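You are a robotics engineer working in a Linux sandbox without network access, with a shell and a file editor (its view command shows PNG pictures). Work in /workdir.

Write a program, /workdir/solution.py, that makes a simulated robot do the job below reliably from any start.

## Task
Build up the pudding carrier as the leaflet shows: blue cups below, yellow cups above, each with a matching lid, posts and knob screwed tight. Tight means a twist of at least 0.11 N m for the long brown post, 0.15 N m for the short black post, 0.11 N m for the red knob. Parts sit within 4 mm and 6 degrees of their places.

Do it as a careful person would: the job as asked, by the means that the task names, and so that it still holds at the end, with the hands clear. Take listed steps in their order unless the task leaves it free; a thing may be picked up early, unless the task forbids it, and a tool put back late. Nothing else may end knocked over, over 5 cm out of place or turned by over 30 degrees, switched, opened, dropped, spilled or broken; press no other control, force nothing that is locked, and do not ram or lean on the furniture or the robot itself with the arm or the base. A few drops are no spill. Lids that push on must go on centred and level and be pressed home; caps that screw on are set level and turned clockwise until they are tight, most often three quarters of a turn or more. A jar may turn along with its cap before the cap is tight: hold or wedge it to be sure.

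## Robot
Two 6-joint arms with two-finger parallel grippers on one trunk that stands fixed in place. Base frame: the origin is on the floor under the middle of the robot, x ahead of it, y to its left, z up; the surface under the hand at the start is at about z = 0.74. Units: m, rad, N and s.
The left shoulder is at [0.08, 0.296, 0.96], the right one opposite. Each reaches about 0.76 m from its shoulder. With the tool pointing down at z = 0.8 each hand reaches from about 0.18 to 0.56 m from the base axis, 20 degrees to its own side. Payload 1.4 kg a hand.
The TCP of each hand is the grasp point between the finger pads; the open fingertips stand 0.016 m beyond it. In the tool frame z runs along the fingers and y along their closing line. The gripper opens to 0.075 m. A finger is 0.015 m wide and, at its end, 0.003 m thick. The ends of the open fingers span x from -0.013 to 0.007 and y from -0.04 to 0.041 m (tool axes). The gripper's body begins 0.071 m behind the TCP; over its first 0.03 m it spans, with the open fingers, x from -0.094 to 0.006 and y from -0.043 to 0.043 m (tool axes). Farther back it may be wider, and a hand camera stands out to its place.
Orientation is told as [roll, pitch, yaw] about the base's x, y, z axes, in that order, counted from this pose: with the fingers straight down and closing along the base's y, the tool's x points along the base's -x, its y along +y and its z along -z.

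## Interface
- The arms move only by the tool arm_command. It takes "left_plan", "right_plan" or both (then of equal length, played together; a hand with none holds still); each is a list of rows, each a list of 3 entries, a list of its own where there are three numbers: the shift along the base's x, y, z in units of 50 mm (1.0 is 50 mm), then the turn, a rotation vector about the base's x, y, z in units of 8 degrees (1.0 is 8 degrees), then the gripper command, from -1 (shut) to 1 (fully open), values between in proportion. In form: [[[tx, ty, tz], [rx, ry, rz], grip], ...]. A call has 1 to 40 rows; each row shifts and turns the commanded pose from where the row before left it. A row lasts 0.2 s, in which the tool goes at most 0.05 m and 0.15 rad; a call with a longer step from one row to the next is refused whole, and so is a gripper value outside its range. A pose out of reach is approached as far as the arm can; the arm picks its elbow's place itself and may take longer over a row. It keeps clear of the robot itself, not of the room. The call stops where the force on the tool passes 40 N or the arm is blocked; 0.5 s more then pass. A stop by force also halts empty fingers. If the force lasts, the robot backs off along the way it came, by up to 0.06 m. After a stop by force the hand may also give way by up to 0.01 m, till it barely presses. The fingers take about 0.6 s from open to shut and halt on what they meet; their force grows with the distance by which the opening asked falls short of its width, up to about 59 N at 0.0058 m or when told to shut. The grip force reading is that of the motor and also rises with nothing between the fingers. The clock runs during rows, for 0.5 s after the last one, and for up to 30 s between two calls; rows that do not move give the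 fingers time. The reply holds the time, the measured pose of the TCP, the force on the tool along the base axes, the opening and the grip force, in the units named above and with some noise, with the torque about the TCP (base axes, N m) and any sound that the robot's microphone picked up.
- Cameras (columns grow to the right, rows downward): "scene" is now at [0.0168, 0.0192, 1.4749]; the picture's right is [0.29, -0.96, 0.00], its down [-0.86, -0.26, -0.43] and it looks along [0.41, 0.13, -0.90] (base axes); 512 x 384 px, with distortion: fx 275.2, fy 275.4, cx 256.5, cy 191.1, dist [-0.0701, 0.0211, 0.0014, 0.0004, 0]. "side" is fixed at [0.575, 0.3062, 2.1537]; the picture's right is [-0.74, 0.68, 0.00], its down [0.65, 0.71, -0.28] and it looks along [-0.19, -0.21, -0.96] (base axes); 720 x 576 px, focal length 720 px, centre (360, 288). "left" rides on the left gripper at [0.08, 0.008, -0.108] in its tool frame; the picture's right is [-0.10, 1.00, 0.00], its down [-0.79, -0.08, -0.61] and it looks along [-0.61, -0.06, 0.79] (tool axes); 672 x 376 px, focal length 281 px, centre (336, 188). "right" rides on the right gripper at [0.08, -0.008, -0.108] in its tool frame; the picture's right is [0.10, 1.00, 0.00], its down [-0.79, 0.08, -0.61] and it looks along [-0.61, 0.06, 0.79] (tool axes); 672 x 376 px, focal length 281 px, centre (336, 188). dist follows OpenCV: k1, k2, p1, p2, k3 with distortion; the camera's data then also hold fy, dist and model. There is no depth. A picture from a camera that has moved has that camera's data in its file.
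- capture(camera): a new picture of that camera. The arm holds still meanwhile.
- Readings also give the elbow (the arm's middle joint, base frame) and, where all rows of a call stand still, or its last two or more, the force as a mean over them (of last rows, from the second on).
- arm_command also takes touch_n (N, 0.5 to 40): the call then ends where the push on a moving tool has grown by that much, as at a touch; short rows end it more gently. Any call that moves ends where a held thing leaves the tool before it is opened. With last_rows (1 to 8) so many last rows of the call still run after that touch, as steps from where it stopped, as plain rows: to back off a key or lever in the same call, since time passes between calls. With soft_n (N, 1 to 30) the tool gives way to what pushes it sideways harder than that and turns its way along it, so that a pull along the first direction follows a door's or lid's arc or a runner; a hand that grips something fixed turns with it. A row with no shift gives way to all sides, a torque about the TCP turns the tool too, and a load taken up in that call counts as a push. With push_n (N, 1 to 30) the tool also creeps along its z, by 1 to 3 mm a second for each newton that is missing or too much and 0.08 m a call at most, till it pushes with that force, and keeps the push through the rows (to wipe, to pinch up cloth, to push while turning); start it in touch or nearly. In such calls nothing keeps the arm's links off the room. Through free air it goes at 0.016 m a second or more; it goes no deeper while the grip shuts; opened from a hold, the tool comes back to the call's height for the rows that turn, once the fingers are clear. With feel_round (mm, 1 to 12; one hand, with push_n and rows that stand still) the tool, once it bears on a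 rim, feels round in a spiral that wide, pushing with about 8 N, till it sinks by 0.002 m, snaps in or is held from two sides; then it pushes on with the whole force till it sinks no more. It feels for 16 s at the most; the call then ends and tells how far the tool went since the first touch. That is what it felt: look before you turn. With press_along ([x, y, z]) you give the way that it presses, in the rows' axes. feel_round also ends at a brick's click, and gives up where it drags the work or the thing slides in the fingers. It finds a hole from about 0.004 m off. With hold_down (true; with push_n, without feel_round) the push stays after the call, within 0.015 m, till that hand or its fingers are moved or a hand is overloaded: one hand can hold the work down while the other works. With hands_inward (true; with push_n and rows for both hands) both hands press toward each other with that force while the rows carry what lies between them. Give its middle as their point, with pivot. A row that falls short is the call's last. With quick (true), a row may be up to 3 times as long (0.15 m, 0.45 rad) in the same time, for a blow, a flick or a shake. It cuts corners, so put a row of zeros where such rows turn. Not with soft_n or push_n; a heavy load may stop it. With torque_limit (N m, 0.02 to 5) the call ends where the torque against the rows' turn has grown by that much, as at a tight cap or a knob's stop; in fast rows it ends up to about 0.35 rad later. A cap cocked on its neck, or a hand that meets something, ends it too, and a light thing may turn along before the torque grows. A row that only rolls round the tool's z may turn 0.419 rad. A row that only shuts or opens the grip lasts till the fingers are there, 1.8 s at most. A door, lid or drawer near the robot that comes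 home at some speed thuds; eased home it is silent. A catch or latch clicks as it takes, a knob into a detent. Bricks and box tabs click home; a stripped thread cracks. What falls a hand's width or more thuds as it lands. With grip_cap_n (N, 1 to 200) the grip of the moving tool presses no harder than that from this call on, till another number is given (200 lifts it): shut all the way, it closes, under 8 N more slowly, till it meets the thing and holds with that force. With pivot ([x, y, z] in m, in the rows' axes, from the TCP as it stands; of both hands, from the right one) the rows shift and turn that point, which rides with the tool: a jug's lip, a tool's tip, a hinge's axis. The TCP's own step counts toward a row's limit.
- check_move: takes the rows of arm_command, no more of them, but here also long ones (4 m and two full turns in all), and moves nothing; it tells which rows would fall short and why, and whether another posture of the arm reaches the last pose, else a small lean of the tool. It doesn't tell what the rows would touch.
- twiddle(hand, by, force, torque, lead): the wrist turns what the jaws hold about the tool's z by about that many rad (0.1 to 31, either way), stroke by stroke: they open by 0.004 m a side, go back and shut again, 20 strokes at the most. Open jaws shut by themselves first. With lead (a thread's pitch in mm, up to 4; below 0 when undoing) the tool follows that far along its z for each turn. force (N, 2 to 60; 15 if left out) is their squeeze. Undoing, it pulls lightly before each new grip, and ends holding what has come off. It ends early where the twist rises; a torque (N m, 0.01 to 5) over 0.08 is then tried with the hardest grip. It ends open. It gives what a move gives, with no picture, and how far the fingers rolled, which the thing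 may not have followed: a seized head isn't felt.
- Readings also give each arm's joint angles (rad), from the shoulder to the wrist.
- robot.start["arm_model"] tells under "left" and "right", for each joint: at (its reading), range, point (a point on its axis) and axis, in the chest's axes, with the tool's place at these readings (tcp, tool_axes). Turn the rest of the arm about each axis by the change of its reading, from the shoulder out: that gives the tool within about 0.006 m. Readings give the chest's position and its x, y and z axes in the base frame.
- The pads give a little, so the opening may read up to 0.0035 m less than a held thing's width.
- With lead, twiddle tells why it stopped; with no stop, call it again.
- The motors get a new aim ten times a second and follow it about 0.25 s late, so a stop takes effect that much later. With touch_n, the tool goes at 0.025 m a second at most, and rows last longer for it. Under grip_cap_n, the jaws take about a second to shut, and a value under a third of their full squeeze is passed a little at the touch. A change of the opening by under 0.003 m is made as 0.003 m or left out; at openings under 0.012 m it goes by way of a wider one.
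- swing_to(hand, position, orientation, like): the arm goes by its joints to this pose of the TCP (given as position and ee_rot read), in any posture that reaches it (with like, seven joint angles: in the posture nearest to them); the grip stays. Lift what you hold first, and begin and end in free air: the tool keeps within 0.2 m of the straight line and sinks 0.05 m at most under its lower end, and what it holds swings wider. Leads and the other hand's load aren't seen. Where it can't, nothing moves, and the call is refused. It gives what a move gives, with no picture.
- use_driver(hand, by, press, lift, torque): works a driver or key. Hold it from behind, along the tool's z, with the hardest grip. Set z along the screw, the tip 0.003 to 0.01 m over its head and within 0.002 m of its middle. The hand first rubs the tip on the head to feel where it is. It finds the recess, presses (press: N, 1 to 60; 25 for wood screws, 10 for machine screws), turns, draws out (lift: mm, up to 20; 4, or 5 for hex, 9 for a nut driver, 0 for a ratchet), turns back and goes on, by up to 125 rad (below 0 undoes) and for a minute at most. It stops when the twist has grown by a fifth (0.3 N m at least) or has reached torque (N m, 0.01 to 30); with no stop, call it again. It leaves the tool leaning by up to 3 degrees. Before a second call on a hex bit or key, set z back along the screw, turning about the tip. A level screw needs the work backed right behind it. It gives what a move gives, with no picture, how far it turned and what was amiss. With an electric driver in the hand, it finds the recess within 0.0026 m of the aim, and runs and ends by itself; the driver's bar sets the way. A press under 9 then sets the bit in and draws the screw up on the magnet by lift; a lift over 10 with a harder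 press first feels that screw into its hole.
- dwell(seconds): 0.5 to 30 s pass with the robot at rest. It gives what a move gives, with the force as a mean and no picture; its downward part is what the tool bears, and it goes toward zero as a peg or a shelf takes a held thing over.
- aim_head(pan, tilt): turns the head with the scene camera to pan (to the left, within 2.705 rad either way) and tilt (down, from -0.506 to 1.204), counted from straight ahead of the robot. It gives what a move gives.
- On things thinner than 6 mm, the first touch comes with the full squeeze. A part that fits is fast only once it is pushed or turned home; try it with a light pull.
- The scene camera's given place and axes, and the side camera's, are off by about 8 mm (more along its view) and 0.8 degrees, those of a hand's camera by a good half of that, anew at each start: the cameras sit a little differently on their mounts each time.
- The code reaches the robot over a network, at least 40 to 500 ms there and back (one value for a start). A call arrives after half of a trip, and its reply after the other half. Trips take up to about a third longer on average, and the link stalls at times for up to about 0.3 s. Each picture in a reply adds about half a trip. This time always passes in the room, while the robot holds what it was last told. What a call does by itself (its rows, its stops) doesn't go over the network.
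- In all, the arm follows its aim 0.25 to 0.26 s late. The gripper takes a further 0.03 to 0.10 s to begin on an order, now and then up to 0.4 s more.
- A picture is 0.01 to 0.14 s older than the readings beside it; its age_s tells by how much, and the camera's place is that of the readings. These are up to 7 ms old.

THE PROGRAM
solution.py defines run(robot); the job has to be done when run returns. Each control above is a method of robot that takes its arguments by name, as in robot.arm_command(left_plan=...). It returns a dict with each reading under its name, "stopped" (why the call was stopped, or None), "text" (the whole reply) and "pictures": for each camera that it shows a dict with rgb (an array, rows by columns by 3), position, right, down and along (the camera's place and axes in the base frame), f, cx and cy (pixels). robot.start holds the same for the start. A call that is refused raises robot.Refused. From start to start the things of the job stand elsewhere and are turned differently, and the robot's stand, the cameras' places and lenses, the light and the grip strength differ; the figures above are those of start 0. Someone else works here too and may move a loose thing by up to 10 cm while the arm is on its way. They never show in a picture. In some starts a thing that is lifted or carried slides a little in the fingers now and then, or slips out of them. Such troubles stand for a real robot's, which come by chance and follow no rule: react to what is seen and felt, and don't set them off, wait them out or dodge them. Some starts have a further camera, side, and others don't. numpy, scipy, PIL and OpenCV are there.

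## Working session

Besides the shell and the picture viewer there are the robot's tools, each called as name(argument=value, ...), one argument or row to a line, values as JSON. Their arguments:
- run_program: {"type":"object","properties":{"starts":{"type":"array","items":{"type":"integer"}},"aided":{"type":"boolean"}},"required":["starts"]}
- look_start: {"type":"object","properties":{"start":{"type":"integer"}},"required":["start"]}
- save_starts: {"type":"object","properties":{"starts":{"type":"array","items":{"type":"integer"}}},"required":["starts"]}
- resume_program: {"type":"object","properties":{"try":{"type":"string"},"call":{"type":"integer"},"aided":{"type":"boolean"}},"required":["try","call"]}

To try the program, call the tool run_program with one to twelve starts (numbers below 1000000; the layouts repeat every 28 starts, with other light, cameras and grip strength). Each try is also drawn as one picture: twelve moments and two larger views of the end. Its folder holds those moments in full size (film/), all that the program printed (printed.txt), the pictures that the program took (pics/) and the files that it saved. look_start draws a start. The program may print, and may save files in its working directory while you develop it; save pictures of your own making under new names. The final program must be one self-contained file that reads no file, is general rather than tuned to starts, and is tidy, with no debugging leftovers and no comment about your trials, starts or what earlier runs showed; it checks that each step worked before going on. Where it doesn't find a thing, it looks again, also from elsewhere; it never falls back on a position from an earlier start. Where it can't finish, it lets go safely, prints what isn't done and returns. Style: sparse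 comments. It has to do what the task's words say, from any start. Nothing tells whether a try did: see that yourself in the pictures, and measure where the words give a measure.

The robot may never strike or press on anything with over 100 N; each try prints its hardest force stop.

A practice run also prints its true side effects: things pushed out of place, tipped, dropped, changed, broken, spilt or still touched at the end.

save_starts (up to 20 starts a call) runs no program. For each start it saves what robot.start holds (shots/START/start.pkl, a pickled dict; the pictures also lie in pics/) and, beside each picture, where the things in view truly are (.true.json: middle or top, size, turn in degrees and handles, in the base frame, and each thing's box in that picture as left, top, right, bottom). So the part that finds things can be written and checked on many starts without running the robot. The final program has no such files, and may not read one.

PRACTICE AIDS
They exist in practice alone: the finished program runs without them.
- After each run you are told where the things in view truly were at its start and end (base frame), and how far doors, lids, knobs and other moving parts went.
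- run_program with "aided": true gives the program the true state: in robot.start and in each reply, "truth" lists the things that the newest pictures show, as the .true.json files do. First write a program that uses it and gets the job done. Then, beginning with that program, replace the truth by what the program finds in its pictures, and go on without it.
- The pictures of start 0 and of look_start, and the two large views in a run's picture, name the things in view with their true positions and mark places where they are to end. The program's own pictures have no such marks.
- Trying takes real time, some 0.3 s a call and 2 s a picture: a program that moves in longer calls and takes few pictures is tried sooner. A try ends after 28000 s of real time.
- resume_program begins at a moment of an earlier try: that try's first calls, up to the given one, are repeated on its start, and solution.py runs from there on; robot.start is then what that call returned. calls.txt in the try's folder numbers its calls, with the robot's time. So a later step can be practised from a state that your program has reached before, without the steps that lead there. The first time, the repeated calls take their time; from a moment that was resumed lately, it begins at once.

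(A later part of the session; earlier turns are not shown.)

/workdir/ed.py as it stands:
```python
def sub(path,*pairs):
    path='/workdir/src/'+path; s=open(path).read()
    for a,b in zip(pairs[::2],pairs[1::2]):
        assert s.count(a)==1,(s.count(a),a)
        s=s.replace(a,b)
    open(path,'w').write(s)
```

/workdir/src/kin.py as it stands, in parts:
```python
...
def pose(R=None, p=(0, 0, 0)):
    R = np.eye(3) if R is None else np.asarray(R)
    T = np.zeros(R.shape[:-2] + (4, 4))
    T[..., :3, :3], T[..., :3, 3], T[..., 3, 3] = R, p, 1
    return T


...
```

```bash
cd /workdir; cat src/look.py src/handle.py src/screw.py src/job.py src/dev.py
```

```text
from plan import *
from devview import say  #dev


class Scout:
    """Gets the arms about and keeps the picture of the world up to date."""

    def __init__(self, robot):
        self.robot, self.world = robot, World()
        self.drives = {hand: Drive(robot, self.world, hand) for hand in SIDE}
        self.planner = Planner(self.world)

    def look(self, camera, only=None):
        view = self.world.observe(camera, self.robot.capture(camera=camera)["pictures"][camera], only)
        self.robot.drawn(self.world, view)  #dev
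        return view

    def parked(self, hand):
        return np.abs(self.world.arms[hand].q - self.planner.parked[hand]).max() < 0.06

    def park(self, hand):
        if not self.parked(hand):
            self.travel(hand, self.planner.parked[hand], make_way=False)

    def travel(self, hand, q, width=None, make_way=True):
        """Takes an arm through free air to the readings q, with the other arm out of the way if need be."""
        drive = self.drives[hand]
        span = max(drive.arm.width, width or 0)
        paths = self.planner.transit(hand, q, span)
        if make_way and (paths is None or len(paths) > 3) and not self.parked(other_than(hand)):
            self.park(other_than(hand))
            paths = self.planner.transit(hand, q, span)
        if paths is None:
            raise Setback(f"no free way for the {hand} arm")
        drive.follow(*paths)
        if width and abs(width - drive.opening) > 0.001:
            drive.open(width)

    def view_from(self, hand, point, distances, dislike=None, skip=(), only=None):
        """Looks at a point with a hand's camera; tells whether there was a place to do so from."""
        for q in self.planner.viewpoints(hand, point, distances, dislike, skip)[:3]:
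            if self.planner.transit(hand, q, self.world.arms[hand].width) is not None:
                self.travel(hand, q, make_way=False)
                self.look(hand, only)
                return True
        return False

    def overview(self, pan=0.0, tilt=1.05):
        self.robot.aim_head(pan=pan, tilt=tilt)
        return self.look("scene")

    def survey(self):
        """Finds the base and the parts. The same pictures tell where the arms truly are."""
        world, planner = self.world, self.planner
        for camera in ("scene", "left", "right"):
            world.observe(camera, self.robot.start["pictures"][camera])
        for hand in SIDE:
            self.park(hand)
        for pan in (0.0, 0.5, -0.5):
            view = self.overview(pan)
            if world.of("base"):
                break
        planner.map_paper(view)
        for hand, side in SIDE.items():
            for x, y, far, heading in ((0, 0, 0.26, 0), (0.08, 0.25, 0.27, -0.5), (-0.1, 0.3, 0.26, 0.5), (-0.12, 0.05, 0.25, -0.9), (0, 0, 0.2, -0.8)):
                wish = np.array([np.cos(heading), side * np.sin(heading), -1.3])
                self.view_from(hand, planner.base + (x, side * y, 0.02), [far, far + 0.03], lambda sight: 3 * (1 - sight @ unit(wish)), world.things)
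            self.confirm(hand)
            self.park(hand)
        if not world.of("base"):
            raise Setback("the base is nowhere to be seen")
        planner.home = planner.base

    def nearer_hand(self, point):
        return "left" if point[1] > 0 else "right"

    def confirm(self, hand):
        """Takes a closer look at what has only been glimpsed on a hand's side."""
        tried = []
        while True:
            unsure = [t for t in self.world.things if t.sightings < 2 and t.parent is None and self.nearer_hand(t.middle) == hand
                      and sum(np.linalg.norm(t.middle - p) < 0.03 for p in tried) < 2]
            if not unsure:
                return
            thing = min(unsure, key=lambda t: np.linalg.norm(t.middle - self.world.arms[hand].tool[:3, 3]))
            last = self.world.arms[hand].camera.pose[:3, 3]
            tried.append(thing.middle)
            self.view_from(hand, thing.middle, [0.2, 0.24, 0.28], lambda sight: 2 * (sight @ unit(tried[-1] - last)) ** 8, [thing])

    def search(self, name):
        """Looks all over the work area till a loose thing of some kind turns up."""
        def found():
            return [t for t in self.world.of(name) if not t.placed and t.sightings]

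        for hand in SIDE:
            self.park(hand)
        self.overview()
        for hand, side in SIDE.items():
            self.confirm(hand)
            for x, y in itertools.product((-0.15, 0.02, 0.17), (0.08, 0.27, 0.46)):
                if not found():
                    self.view_from(hand, self.planner.base + (x, side * y, 0.01), [0.22, 0.26, 0.3], None, self.world.things)
                    self.confirm(hand)
            if found():
                return
            self.park(hand)
        raise Setback(f"no {name} is to be seen")
from look import *


def gap_between(A, B):
    """How far apart two poses of a round thing are, and by what angle their axes differ."""
    return np.linalg.norm(A[:3, 3] - B[:3, 3]), np.arccos(np.clip(A[:3, 2] @ B[:3, 2], -1, 1))


class Handler(Scout):
    """Takes things up and sets them down."""

    def refind(self, thing, camera):
        """Looks at a thing again; it may turn out to lie elsewhere."""
        middle = thing.middle
        self.look(camera)
        if thing in self.world.things:
            return thing
        near = [t for t in self.world.of(thing.kind.name) if not t.placed and np.linalg.norm(t.middle - middle) < 0.13]
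        if not near:
            raise Setback(f"the {thing.kind.name} has gone from its place")
        return min(near, key=lambda t: np.linalg.norm(t.middle - middle))

    def take(self, thing, route):
        """Takes a thing up by the first leg of route(thing); gives the hand, the thing and the pose to leave it in."""
        grips = self.planner.grips[thing.kind.name]
        for _ in range(5):
            leg, planned = route(thing), thing.pose
            if leg is None:
                raise Setback(f"the {thing.kind.name} can't be gripped where it lies")
            cost, hand, grip, turn, leave = leg
            say("take", thing.kind.name, hand, thing.middle, "cost", cost, "slant", grips.slants[grip] / DEGREE, "tilt", tilt_of(thing.pose) / DEGREE)  #dev
            drive, hold = self.drives[hand], grips.poses[grip, turn]
            self.park(other_than(hand))
            self.travel(hand, drive.arm.joints(backed(thing.pose @ hold, STAND_OFF))[0], opening_for(grips.widths[grip]))
            for distance in (0.022, 0):
                seen = self.refind(thing, hand)
                shift, lean = gap_between(seen.pose, planned)
                if seen is not thing or shift > 0.012 or lean > 0.25:
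                    thing = seen
                    if not distance:
                        drive.go(backed(drive.arm.tool, 0.03))
                    break
                drive.go(backed(thing.pose @ hold, distance))
            else:
                self.grasp(drive, thing, hold, grips.widths[grip])
                return hand, thing, leave
        raise Setback(f"the {thing.kind.name} doesn't stay where it is")

    def grasp(self, drive, thing, hold, width):
        world, arm = self.world, drive.arm
        left = drive.home_in(thing.pose @ hold, within=(0.002, 0.002, 0.0015), tries=3)
        held = drive.close(thing.kind.force)
        say("  closed", held * 1000, "left", left * 1000)  #dev
        world.hand_over(thing, arm)
        self.centre_in_hand(thing, hold)
        if not -0.005 < held - width < 0.003:
            self.let_go(drive, thing, opening_for(width))
            raise Setback(f"the grip missed the {thing.kind.name}")
        drive.go(self.planner.lifted(drive.hand, arm.tool))
        self.check_hold(drive, thing, held)

    def centre_in_hand(self, thing, hold):
        """The shutting fingers shift a thing to their middle and square it to their pads."""
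        band = np.array([0, 0, apply(hold, (0, 0, 0.006))[2]])
        point, axis = apply(thing.T, band), thing.T[:3, 2]
        R = exp_rot(np.cross(axis, unit(axis * (1, 0, 1)))) @ thing.T[:3, :3]
        thing.T = pose(R, point * (1, 0, 1) - R @ band)
        lever = adjoint(pose(None, band))
        self.world.P[thing.slot, thing.slot] += lever @ spread_of(0.0012, [0.04, 0.04, 0.04 * bool(thing.kind.folds)]) @ lever.T

    def check_hold(self, drive, thing, width):
        """Measures how a thing sits in the hand, and that it still does."""
        self.look(drive.hand)
        if thing.seen_at != self.world.clock and drive.arm.width < width - 0.004:
            self.world.forget(thing)
            raise Setback(f"the {thing.kind.name} has slipped from the fingers")
        say("  in hand", thing.seen_at == self.world.clock, getattr(thing.fit, "score", 0), between(np.eye(4), thing.T) * 1000, np.sqrt(np.diag(self.world.spread(thing, drive.arm))) * 1000)  #dev

    def let_go(self, drive, thing, width, parent=None):
        drive.open(width)
        self.world.hand_over(thing, parent)
        self.world.loosen(thing, 0.0012, [0.025, 0.025, 0.025 * bool(thing.kind.folds)])
        drive.go(backed(drive.arm.tool, 0.045))

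    def hover(self, hand, thing, site, height):
        """Brings a held thing over the pose site(); gives a function for the tool's pose with the thing some height over it."""
        drive, width = self.drives[hand], self.world.arms[hand].width
        goal = self.planner.leaving(hand, thing, site(), height)
        if goal is None:
            raise Setback(f"the {thing.kind.name} can't be set down as it is held")
        turn = inv(site()) @ goal

        def tool(height):
            return shifted(site() @ turn, height * UP) @ inv(thing.T)

        self.travel(hand, drive.arm.joints(tool(height))[0])
        self.check_hold(drive, thing, width)
        return tool

    def set_down(self, hand, thing, site, rim=0.0, parent=None):
        """Lowers a held thing to the pose site(), past a rim of some height, and lets go."""
        drive, width = self.drives[hand], self.world.arms[hand].width
        tool = self.hover(hand, thing, site, rim + 0.022)
        within = (0.001, 0.001, 0.0012) if parent else (0.005, 0.005, 0.0012)
        for _ in range(3):
            drive.go(tool(rim + 0.005))
            self.check_hold(drive, thing, width)
            if rim:
                drive.home_in(tool(rim + 0.004), thing.T[:3, 3], (0.002, 0.002, 0.003), 3)
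            drive.go(tool(0.0005), SLOW)
            left = drive.home_in(tool(0.0005), thing.T[:3, 3], within, 5)
            say("  down", left * 1000)  #dev
            if left[2] > -0.003:
                self.let_go(drive, thing, opening_for(width), parent)
                return
        raise Setback(f"the {thing.kind.name} doesn't go down into its place")
from handle import *

TURNING, TIGHTENING = (0.03, 0.11), (0.008, 0.025)


class Fitter(Handler):
    """Slides parts over studs and screws them tight."""

    @property
    def base(self):
        return self.world.of("base")[0]

    def jostled(self, shift, turn):
        """The base isn't fixed: whatever touches the carrier may move it."""
        self.world.loosen(self.base, [shift, shift, 0], [0, 0, turn])

    def slide_on(self, hand, thing, site, tip, rest, parent):
        """Lowers a held thing over a stud whose tip is that high over the pose site(), to the height rest, and lets go."""
        drive, width = self.drives[hand], self.world.arms[hand].width
        tool = self.hover(hand, thing, site, tip + 0.018)
        for _ in range(6):
            drive.go(tool(tip + 0.005))
            self.check_hold(drive, thing, width)
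            left = drive.home_in(tool(tip + 0.003), thing.T[:3, 3], (0.0009, 0.0009, 0.0025), 6)
            say("  over", left * 1000, np.sqrt(np.diag(self.world.spread(thing, parent))) * 1000)  #dev
            drive.go(tool(rest - 0.004), SLOW)
            self.jostled(0.001, 0.005)
            short = (thing.pose - site())[:3, 3]
            say("  slid", short * 1000)  #dev
            if short[2] < rest + 0.003:
                self.let_go(drive, thing, opening_for(width), parent)
                return
        raise Setback(f"the {thing.kind.name} doesn't go over its stud")

    def screw(self, thing, site, twist, force):
        """Turns a thing down its stud stroke by stroke, till it stands a twist with the fingers' force."""
        world, (height, width) = self.world, thing.kind.grips[0]
        way = self.planner.strokes(thing, height, width)
        if not way:
            raise Setback(f"there is no room to turn the {thing.kind.name}")
        hand, first, span = way
        say("screw", thing.kind.name, hand, span / DEGREE, 180 - tilt_of(first) / DEGREE)  #dev
        drive, arm, opening = self.drives[hand], world.arms[hand], width + 0.014
        first = shifted(first, -thing.pose[:3, 3])

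        def swing(start, end, speed, drift=0.0, **options):
            T = shifted(swung(first, (0, 0, 0), -np.linspace(start, end, 30)), thing.pose[:3, 3] + np.linspace(0, 1, 30)[:, None] * drift)
            return drive.follow(arm.joints(T)[0], speed=speed, **options)

        def angle():
            return -log_rot(arm.tool[:3, :3] @ first[:3, :3].T)[2] if span < 3 else 0

        self.park(other_than(hand))
        self.travel(hand, arm.joints(backed(shifted(first, thing.pose[:3, 3]), STAND_OFF))[0], opening)
        self.look(hand)
        drive.go(shifted(first, thing.pose[:3, 3]))
        turned, proofs = 0.0, 0
        for _ in range(45):
            self.look(hand, [t for t in world.things if t.placed or t is self.base])
            drive.home_in(shifted(first, thing.pose[:3, 3]), within=(0.0015, 0.0015, 0.002), tries=3)
            snug = proofs > 0
            drive.close(force if snug else 0.5 * force)
            homeward = np.clip((self.planner.home - self.base.pose[:3, 3]) * (1, 1, 0), -0.002, 0.002)
            if snug:
                stopped = swing(0, 0.4, TIGHTENING, torque_limit=twist, may_stop=True)
            else:
                stopped = swing(0, span, TURNING, homeward, torque_limit=0.06, may_stop=True)
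            reached = angle()
            turned += reached
            say("  stroke", snug, reached / DEGREE, turned / DEGREE, stopped and stopped[:70], "Tz", drive.reply[hand + "_torque"][2], drive.reply[hand + "_grip_force"], "gap", (thing.pose - site())[:3, 3] * 1000, "base", (self.base.pose[:2, 3] - self.planner.home[:2]) * 1000, np.arctan2(self.base.pose[1, 0], self.base.pose[0, 0]) / DEGREE)  #dev
            proofs = proofs + 1 if stopped and "torque" in stopped else 0
            drive.open(opening)
            self.jostled(0.0015, 0.06 if snug else 0.02)
            world.loosen(thing, [0.0002, 0.0002, 0.0004], [0.003, 0.003, 0])
            self.look(hand, [t for t in world.things if t.placed or t is self.base])
            if proofs == 3:
                drive.go(backed(arm.tool, 0.045))
                return
            swing(reached, 0, BRISK)
        raise Setback(f"the {thing.kind.name} doesn't come tight")
from screw import *

RINGS = [np.r_[centre, 0] / 1000 for centre in RING_CENTRES]


class Job(Fitter):
    def seat(self, parent, offset):
        return lambda: parent.pose @ pose(None, offset)

    def bring(self, name, site):
        """Gets a loose thing of some kind into a hand, held so that it can be left at the pose site()."""
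        for _ in range(5):
            loose = [t for t in self.world.of(name) if t.parent is None and t.sightings]
            if not loose:
                self.search(name)
                continue
            goal = site()
            routes = [(self.planner.route(t, goal) or (np.inf,))[0] for t in loose]
            hand, thing, leave = self.take(loose[np.argmin(routes)], lambda t: self.planner.route(t, goal))
            if leave is goal:
                return hand, thing
            self.set_down(hand, thing, lambda: leave)
            self.look(hand)
        raise Setback(f"the {name} can't be got into the right grip")

    def check(self, hand, thing, site):
        self.look(hand)
        say("  set", thing.kind.name, thing.seen_at == self.world.clock, thing.fit.score, (thing.pose - site())[:3, 3] * 1000, between(site(), thing.pose)[3:] / DEGREE if thing.kind.folds else gap_between(thing.pose, site())[1] / DEGREE)  #dev

    def put(self, name, parent, offset, rim):
        site = self.seat(parent, offset)
        hand, thing = self.bring(name, site)
        self.set_down(hand, thing, site, rim, parent)
        self.jostled(0.0005, 0.005)
        self.check(hand, thing, site)
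        return thing

    def mount(self, name, parent, offset, tip, rest):
        site = self.seat(parent, offset)
        hand, thing = self.bring(name, site)
        self.slide_on(hand, thing, site, tip, rest, parent)
        self.check(hand, thing, site)
        return thing

    def fill(self, colour, plate, level):
        rings = sorted(RINGS, key=lambda ring: -apply(plate.pose, ring)[0])
        cups = []
        for ring in rings:
            cups.append(self.put(colour + " cup", plate, ring + level * UP, 0.0065))
            self.robot.checkpoint(self)  #dev
        for cup in cups:
            self.put(colour + " lid", cup, 0.036 * UP, 0.006)
            self.robot.checkpoint(self)  #dev

    def fasten(self, name, level, twist, force):
        thing = self.mount(name, self.base, level * UP, 0.012, 0.0037)
        self.robot.checkpoint(self)  #dev
        self.screw(thing, self.seat(self.base, level * UP), twist, force)
        self.robot.checkpoint(self)  #dev

    def build(self):
        self.survey()
        self.robot.checkpoint(self)  #dev
        self.fasten("long post", 0.013, 0.15, 32)
        self.fill("blue", self.base, 0.013)
        tier = self.mount("tier", self.base, 0.085 * UP, 0.032, 0.0)
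        self.robot.checkpoint(self)  #dev
        self.fill("yellow", tier, 0.003)
        self.fasten("short post", 0.105, 0.19, 40)
        self.fasten("knob", 0.169, 0.15, 24)
        for hand in SIDE:
            self.park(hand)
import os, json, traceback
from devview import *
import devview
class Dev(Logged):
    t=0
    def __init__(s,robot):
        super().__init__(robot); devview.CLOCK[0]=s; os.makedirs('o',exist_ok=True); s.truth=None
    def put(s,name,kw,rep):
        s.t=rep.get('time_s',s.t); s.truth=rep.get('truth') or getattr(s,'truth',None); super().put(name,kw,rep)
    def drawn(s,W,view):
        cv2.imwrite('o/%04d.jpg'%s.n,overlay(W,view),[cv2.IMWRITE_JPEG_QUALITY,88])
    def checkpoint(s,job,tag=''):
        job.robot=None
        for d in job.drives.values(): d.robot=None
        P=job.planner; keep=P.grips,P.skins; P.grips=P.skins=None; L=job.world.lenses; job.world.lenses={}
        pickle.dump(job,open('cp_%04d.pkl'%s.n,'wb')); P.grips,P.skins=keep; job.world.lenses=L
        s.attach(job); say('checkpoint',tag)
    def attach(s,job):
        job.robot=s
        for d in job.drives.values(): d.robot=s
    def restore(s,run,n):
        job=pickle.load(open('/workdir/runs/%s/cp_%04d.pkl'%(run,n),'rb')); s.n=n; s.attach(job)
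        P=type(job.planner)(job.world); job.planner.grips,job.planner.skins=P.grips,P.skins
        for t in job.world.things: t.kind=KINDS[t.kind.name]; t.shape=t.kind.shape
        return job
    def report(s,W):
        if s.truth:
            out,extra=compare(W,s.truth)
            say('truth:',' '.join('%s %s'%(n[:2]+n.split()[-1][:1],'MISSING' if d is None else '(%.0f %.0f %.0f %.0f)%d'%(*d,tl,b.sightings)) for n,d,tl,t,b in out),'extra',[(t.kind.name,t.middle.round(2).tolist(),t.sightings) for t in extra])
```

```bash
cd /workdir; cat t_p1.py; cat t_p5.py; cat t_p4.py; cat ed.py m.py
```

```text
import sys; sys.path.insert(0,'src')
from plan import *; from devview import *; from lib0 import load
import time
np.set_printoptions(precision=2,suppress=True,linewidth=200)
LAY=pickle.load(open('v/layouts.pkl','rb'))
def build(s):
    d,truth=load(s); b,L=LAY[s]
    W=World(); feed(W,d)
    def add(n,T): t=Thing(KINDS[n],T,W.allot(np.eye(6)*1e-8)); W.things.append(t); return t
    add('base',pose(None,(*b,BOARD)))
    for n,T in L:
        T=shifted(T,UP*max(0,TABLE-T[2,3]-KINDS[n].shape.lowest(tilt_of(T)))); add(n,T)
    return W,b
def steps_of(b):
    rings=[pose(None,(*(b+c/1000),0)) for c in RING_CENTRES]; tz=0.767+.072
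    steps=[('long post',pose(None,(*b,0.767)))]+[('blue cup',shifted(r,0.767*UP)) for r in rings[::-1]]+[('blue lid',shifted(r,(0.767+.036)*UP)) for r in rings[::-1]]+[('tier',pose(None,(*b,tz)))]
    return steps+[('yellow cup',shifted(r,(tz+.003)*UP)) for r in rings[::-1]]+[('yellow lid',shifted(r,(tz+.039)*UP)) for r in rings[::-1]]+[('short post',pose(None,(*b,tz+.02))),('knob',pose(None,(*b,tz+.084)))]
if __name__=='__main__':
  for s in map(int,sys.argv[1:]):
    W,b=build(s); t0=time.time(); P=Planner(W); res=[]
    for n,g in steps_of(b):
        c=[(P.route(t,g),t) for t in W.of(n) if not t.placed]; ok=[x for x in c if x[0]]
        if not ok: t=c[0][1]; res.append(f'{n}:NONE'+'(%.2f,%.2f az%.0f t%.0f)'%(*t.middle[:2],np.degrees(np.arctan2(t.T[1,2],t.T[0,2])),np.degrees(tilt_of(t.T))))
        else:
            r,t=min(ok,key=lambda x:x[0][0]); G=P.grips[n]; ph=np.degrees(np.arctan2(-G.poses[r[2],0,2,0],-G.poses[r[2],0,2,2]))
            if r[0]>4: res.append(f'{n}:{r[0]:.1f}{r[1][0]}{ph:.0f}'+('' if r[4] is g else f'via{np.degrees(tilt_of(r[4])):.0f}'))
        t.T=g; t.placed=True
    print(s,b,'%.0fs'%(time.time()-t0),' '.join(res),flush=True)
from t_p1 import *
np.set_printoptions(precision=1)
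P=None
for s,n,c in ((1,'long post',(.69,.12)),(2,'blue cup',(.71,.03)),(3,'short post',(.34,-.18)),(3,'yellow cup',(.69,-.03)),(5,'short post',(.69,.08)),(8,'long post',(.61,0)),(10,'yellow lid',(.19,.33)),(10,'knob',(.18,-.15)),(13,'long post',(.67,.07)),(22,'yellow cup',(.71,-.05))):
    W,b=build(s); P=P or Planner(W); P.world=W; t=min(W.of(n),key=lambda t:np.linalg.norm(t.middle[:2]-c))
    print(s,n,'own gap %.1f'%(1000*P.room_distance(apply(t.pose,P.skins[n]),[t]).min()))
    for h in SIDE:
        for band in t.kind.bands:
            t0=time.time(); c,g=P.awkward_grip(h,t,band); w=P.why
            if w[1]<12: print('   ',h,band*1000,'%.1f'%c,w[0],'cost %.1f lack %.3f bend %.2f'%w[1:4],w[4],'tilt %.0f'%w[5],'%.1fs'%(time.time()-t0))
from t_p1 import *
# pick feasibility of every thing, bare base only / alone
for s in range(28):
    W,b=build(s); P=Planner(W) if s==0 else P; P.world=W; res=[]
    for t in W.things[1:]:
        c=min(P.grip_costs(h,t,t.pose).min() for h in SIDE)
        if c>3.5:
            with P.imagining([t]): c2=min(P.grip_costs(h,t,t.pose).min() for h in SIDE)
            R=min(np.hypot(t.middle[0]-.06,t.middle[1]-y) for y in(.3,-.3)); y=.3*np.sign(t.middle[1])
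            res.append('%s %.1f/%.1f (%.2f,%.2f,%.3f R%.3f rel-az%.0f t%.0f)'%(t.kind.name,c,c2,*t.middle,R,(np.degrees(np.arctan2(t.T[1,2],t.T[0,2])-np.arctan2(t.middle[1]-y,t.middle[0]-.06))+180)%360-180,np.degrees(tilt_of(t.T))))
    if res: print(s,b,*res,sep='\n   ',flush=True)
def sub(path,*pairs):
    path='/workdir/src/'+path; s=open(path).read()
    for a,b in zip(pairs[::2],pairs[1::2]):
        assert s.count(a)==1,(s.count(a),a)
        s=s.replace(a,b)
    open(path,'w').write(s)
import sys,cv2,numpy as np
# m.py run cols scale n n n ... -> v/m.png montage of overlays
run,cols,sc=sys.argv[1],int(sys.argv[2]),float(sys.argv[3]); ims=[]
for n in sys.argv[4:]:
    r=run
    if ':' in n: r,n=n.split(':')
    im=cv2.imread('runs/%s/o/%04d.jpg'%(r,int(n))); im=cv2.resize(im,(int(672*sc),int(376*sc)),interpolation=cv2.INTER_AREA if sc<1 else cv2.INTER_CUBIC); cv2.putText(im,n,(4,16),0,.55,(255,255,255),2); ims.append(im)
while len(ims)%cols: ims.append(0*ims[0])
cv2.imwrite('v/m.png',np.vstack([np.hstack(ims[i:i+cols]) for i in range(0,len(ims),cols)]))
```

```bash
cd /workdir; python3 - <<'E'
from ed import sub
sub('kin.py','''    T = np.zeros(R.shape[:-2] + (4, 4))
''','''    T = np.zeros(np.broadcast_shapes(R.shape[:-2], np.shape(p)[:-1]) + (4, 4))
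''')
E
time python3 t_p5.py; cat src/devview.py src/devlog.py; ls v | head -50
```

```text
1 long post own gap 0.0
    left [55. 67. 25.] inf [  67.  -148.5  -90.6    0.3   -1.7    5.9    9.     1. ] cost 5.9 lack 0.000 bend 0.45 [-5.3 23.6 13.4 -5.3] tilt 32 1.6s
    left [19. 39. 18.] 4.8 [  27.9 -150.5  -90.2    0.3   -0.3    5.7    8.7    1. ] cost 4.1 lack 0.000 bend 0.49 [-2.6 26.5 16.  -2.6] tilt 30 1.6s
2 blue cup own gap 0.0
    left [20. 38. 55.] 1.6 [ 20.4 -29.4 136.   -4.2   4.   12.5   9.    0. ] cost 1.6 lack 0.000 bend 0.42 [ 2.  16.2 31.1  1.9] tilt 55 1.5s
    right [20. 38. 55.] 5.3 [ 20.3  41.9 134.8   7.9   1.3  12.5   8.4  -0.9] cost 5.3 lack 0.000 bend 0.24 [-1.7  7.  30.2 -1.7] tilt 60 1.6s
3 short post own gap -11.6
    left [47. 59. 22.] 1.0 [  47.3  158.1 -109.9   -1.6    4.     9.4    9.     0. ] cost 1.0 lack 0.000 bend 1.01 [ 2.1 35.3 20.9  1.9] tilt 21 1.5s
    left [19. 31. 18.] 0.0 [ 22.9 -22.9 109.4  -0.3  -2.9   1.6   9.   -0. ] cost 0.0 lack 0.000 bend 0.82 [ 5.  36.  33.2  2. ] tilt 22 1.5s
    right [47. 59. 22.] 2.4 [ 47.  -17.5 129.4  -8.5  -4.1   8.7   8.9  -0. ] cost 2.4 lack 0.000 bend 1.96 [ 0.4 28.2 21.5  0.4] tilt 23 1.5s
    right [19. 31. 18.] 0.0 [24.  -7.6 96.7  0.2 -5.1  0.   9.  -0. ] cost 0.0 lack 0.000 bend 1.50 [ 7.7 36.  30.9  2. ] tilt 17 1.6s
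3 yellow cup own gap -0.1
    left [20. 38. 55.] 2.1 [ 38.  -37.4  81.4   2.3   4.   11.    8.   -0.1] cost 2.1 lack 0.000 bend 0.22 [ 5.1  5.2 22.2  1.4] tilt 60 2.0s
    right [20. 38. 55.] 0.7 [37.7 11.5 78.7  1.6  1.6  5.1  6.3  0. ] cost 0.7 lack 0.000 bend 0.40 [ 5.  27.1 34.   1.9] tilt 51 1.8s
5 short post own gap -0.3
    left [47. 59. 22.] 1.6 [ 47.5  27.8 150.8  -0.6   4.    9.    4.1  -0.3] cost 1.6 lack 0.000 bend 0.58 [ 2.   4.9 13.1  1.9] tilt 49 1.7s
    left [19. 31. 18.] 1.5 [ 27.3  25.5 143.7   0.3   4.    9.2   4.1  -0.2] cost 1.5 lack 0.000 bend 0.51 [ 2.3 13.2 27.4  1.9] tilt 43 1.7s
    right [47. 59. 22.] inf [  48.6 -123.6  -90.3   -0.2    4.    12.5    7.4    1. ] cost 6.0 lack 0.000 bend 0.21 [-2.9  9.3 24.  -2.9] tilt 58 1.6s
    right [19. 31. 18.] 4.5 [ 19.   56.4 122.5   0.    3.8  10.8   7.2  -0.9] cost 4.5 lack 0.000 bend 0.26 [-1.4 19.8 25.9 -1.4] tilt 53 1.7s
8 long post own gap -0.2
    left [55. 67. 25.] 1.5 [ 55.3  15.4 126.8  -1.4   3.6  10.1   5.4   0.1] cost 1.5 lack 0.000 bend 0.48 [ 2.   8.2 27.1  1.9] tilt 39 1.8s
    left [19. 39. 18.] 1.5 [ 35.9  19.3 115.7  -0.6   4.   11.6   8.8   0. ] cost 1.5 lack 0.000 bend 0.45 [ 2.4  3.3 13.8  1.6] tilt 31 1.5s
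    right [55. 67. 25.] 1.4 [  65.9 -163.6  -43.8    0.2    3.8   11.9    9.    -0. ] cost 1.4 lack 0.000 bend 0.45 [ 1.9 30.9 33.3  1.9] tilt 49 1.6s
    right [19. 39. 18.] 1.1 [  29.8 -161.7  -42.     0.6    4.     9.     7.7    0. ] cost 1.1 lack 0.000 bend 0.50 [ 1.8 31.  11.4  1.8] tilt 52 1.5s
10 yellow lid own gap 0.0
    left [19. 23. 16.] 3.4 [  22.7 -135.   -63.4    1.4    1.    12.5    4.    -0.6] cost 3.4 lack 0.000 bend 1.99 [ 3.3 11.3 -0.3 -0.4] tilt 42 1.4s
    left [ 6.5  7.5 55. ] inf [   7.  -139.1  -59.2   -8.1    4.    12.4    5.1   -0.5] cost 6.0 lack 0.000 bend 2.01 [-3.3  7.2 -2.5 -3.3] tilt 37 1.4s
    right [19. 23. 16.] inf [ 22.6 143.7 -65.2   7.7   2.1  12.5   8.7  -0.4] cost 6.2 lack 0.000 bend 0.23 [-2.9 15.3 -2.8 -3.3] tilt 39 1.9s
    right [ 6.5  7.5 55. ] inf [  6.8 143.1 -59.2   8.6  -0.4  12.5   5.4   0.1] cost 11.1 lack 0.000 bend 0.32 [-10.1   6.9 -10.  -10.1] tilt 35 1.8s
10 knob own gap 0.0
    left [14.5 19.5 35.5] inf [ 19.5 -10.4  37.3   7.    4.   11.    5.3   0.3] cost 8.8 lack 0.000 bend 1.64 [-7.8 -0.1 -7.8 -7.8] tilt 27 1.6s
    right [14.5 19.5 35.5] inf [19.5 -9.3 37.8  8.6  4.  12.3  4.1 -0.6] cost 8.4 lack 0.000 bend 1.78 [-6.   1.5 -6.5 -6.5] tilt 26 1.6s
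    right [ 3.  5. 24.] inf [   5.  -127.1  -47.5    4.4   -5.6   12.5    9.    -1. ] cost 11.3 lack 0.000 bend 1.97 [ -9.7  -7.2 -11.8 -11.8] tilt 45 1.5s
13 long post own gap 0.0
    left [55. 67. 25.] 4.4 [  65.5 -180.2  -24.6    8.6    4.     8.7    4.1   -0.3] cost 4.4 lack 0.000 bend 0.24 [-0.6  4.7 12.7 -0.6] tilt 50 1.6s
    left [19. 39. 18.] 3.4 [  25.2 -139.7  -51.7    8.     3.1    4.6    7.1    0.1] cost 3.4 lack 0.000 bend 0.26 [-0.5  1.4 17.1 -0.5] tilt 42 1.6s
    right [55. 67. 25.] 1.5 [ 66.7 156.8 -24.4   4.9   3.2   9.9   7.1  -0. ] cost 1.5 lack 0.000 bend 0.46 [ 1.9 13.9 18.8  1.9] tilt 53 1.6s
    right [19. 39. 18.] 4.2 [ 39.  129.4 -22.    7.1   4.   10.    5.9  -0. ] cost 4.2 lack 0.000 bend 0.33 [-1.2 11.5 24.8 -1.2] tilt 62 1.6s
22 yellow cup own gap 0.0
    left [20. 38. 55.] inf [ 20.3 -35.7 140.7  -8.5   2.1  11.9   8.9   1. ] cost 8.1 lack 0.001 bend 0.19 [-5.4  6.3 22.4 -5.4] tilt 61 1.5s
    right [20. 38. 55.] 1.2 [ 20.1  27.  133.3   0.2  -0.5  11.6   8.8  -0. ] cost 1.2 lack 0.000 bend 0.44 [ 2.8 18.2 30.6  2.4] tilt 51 1.4s
from world import *
from devlog import *
def overlay(W,view,s=1,gamma=.7,things=None):
    im=cv2.resize((255*(view.rgb[...,::-1]/255)**gamma).astype(np.uint8),None,fx=s,fy=s,interpolation=cv2.INTER_CUBIC)
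    c=cv2.resize((view.cover<8).astype(np.uint8),im.shape[1::-1],interpolation=cv2.INTER_NEAREST); im[(c!=cv2.erode(c,np.ones((2,2))))]=(255,255,0)
    back=inv(view.camera.pose)
    for t in things or W.things:
        T=back@t.pose
        if apply(T,t.shape.middle)[2]<.03: continue
        e=view.edges(t.shape,T,W.others(view,t,T))
        for u in e.uv:
            x,y=np.round((u+.5)*s-.5).astype(int); im[y:y+1+(s>1.5),x:x+1+(s>1.5)]=(0,255,0) if t.seen_at==W.clock else (255,0,255)
    return im[::-1,::-1].copy() if view.rgb.shape[1]==672 else im
NAMES={'blue cup lid':'blue lid','yellow cup lid':'yellow lid','blue pudding cup':'blue cup','yellow pudding cup':'yellow cup','long brown post':'long post','short black post':'short post','red knob':'knob','upper tier':'tier'}
def compare(W,truth):
    out=[];used=set()
    for t in truth:
        n=NAMES.get(t['name']); c=np.array(t['centre']); L=W.of(n)
        b=min(L,key=lambda x:np.linalg.norm(x.middle-c)) if L else None
        if b is None or np.linalg.norm(b.middle-c)>.04: out.append((n,None,None,t,None)); continue
        used.add(b); out.append((n,(b.middle-c)*1000,np.degrees(tilt_of(b.pose))-t['tilt'],t,b))
    return out,[t for t in W.things if t not in used and t.kind.name!='base']
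def feed(W,rep,cmd=None):
    for h in SIDE:
        q=ik(h,read_pose(rep,h))[0]; lag=ik(h,cmd[h])[0]-q if cmd and h in cmd else np.zeros(6)
        W.move_arm(h,q,lag,rep[h+'_grip_width'])
CLOCK=[None]
def say(*a):
    def f(x):
        if isinstance(x,np.ndarray): return np.array2string(x,precision=3 if np.abs(x).max()<2 and x.size==3 else 1,suppress_small=True,max_line_width=200)
        if isinstance(x,(float,np.floating)): return '%.2f'%x
        return str(x)
    r=CLOCK[0]
    with open('dev.txt','a') as o: print(('%d|%.0f'%(r.n,r.t) if r else ''),*map(f,a),file=o)
import pickle, time, cv2, numpy as np
class Logged:
    def __init__(s, robot):
        s.r=robot; s.start=robot.start; s.Refused=robot.Refused; s.f=open('log.pkl','wb'); s.n=0
        s.put('start',{},robot.start)
    def put(s,name,kw,rep):
        d=dict(rep)
        d['pictures']={c:{**p,'rgb':cv2.imencode('.png',p['rgb'])[1]} for c,p in rep.get('pictures',{}).items()}
        pickle.dump((name,kw,d),s.f); s.f.flush()
    def note(s,tag,**kw):
        pickle.dump(('note:'+tag,kw,{}),s.f); s.f.flush()
    def __getattr__(s,name):
        def f(**kw):
            s.n+=1
            rep=getattr(s.r,name)(**kw); s.put(name,kw,rep); return rep
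        return f
def readlog(path):
    if not path.endswith('.pkl'): path+='/log.pkl'
    out=[]
    with open(path,'rb') as f:
        while True:
            try: out.append(pickle.load(f))
            except EOFError: break
    return out
def pic(p):
    return {**p,'rgb':cv2.imdecode(p['rgb'],1)} if p['rgb'].ndim<3 else p
CAL.pkl
a.png
b.png
basefits.pkl
bases.pkl
c.png
cal.pkl
fing.pkl
layouts.pkl
m.png
o16.png
o4.png
p_a.txt
p_b.txt
rec_006_start0.pkl
rec_006_start2.pkl
rec_007_start0.pkl
side0.png
side12.png
side16.png
side20.png
side24.png
side4.png
side8.png
real	0m56.047s
user	1m14.510s
sys	0m0.323s
```

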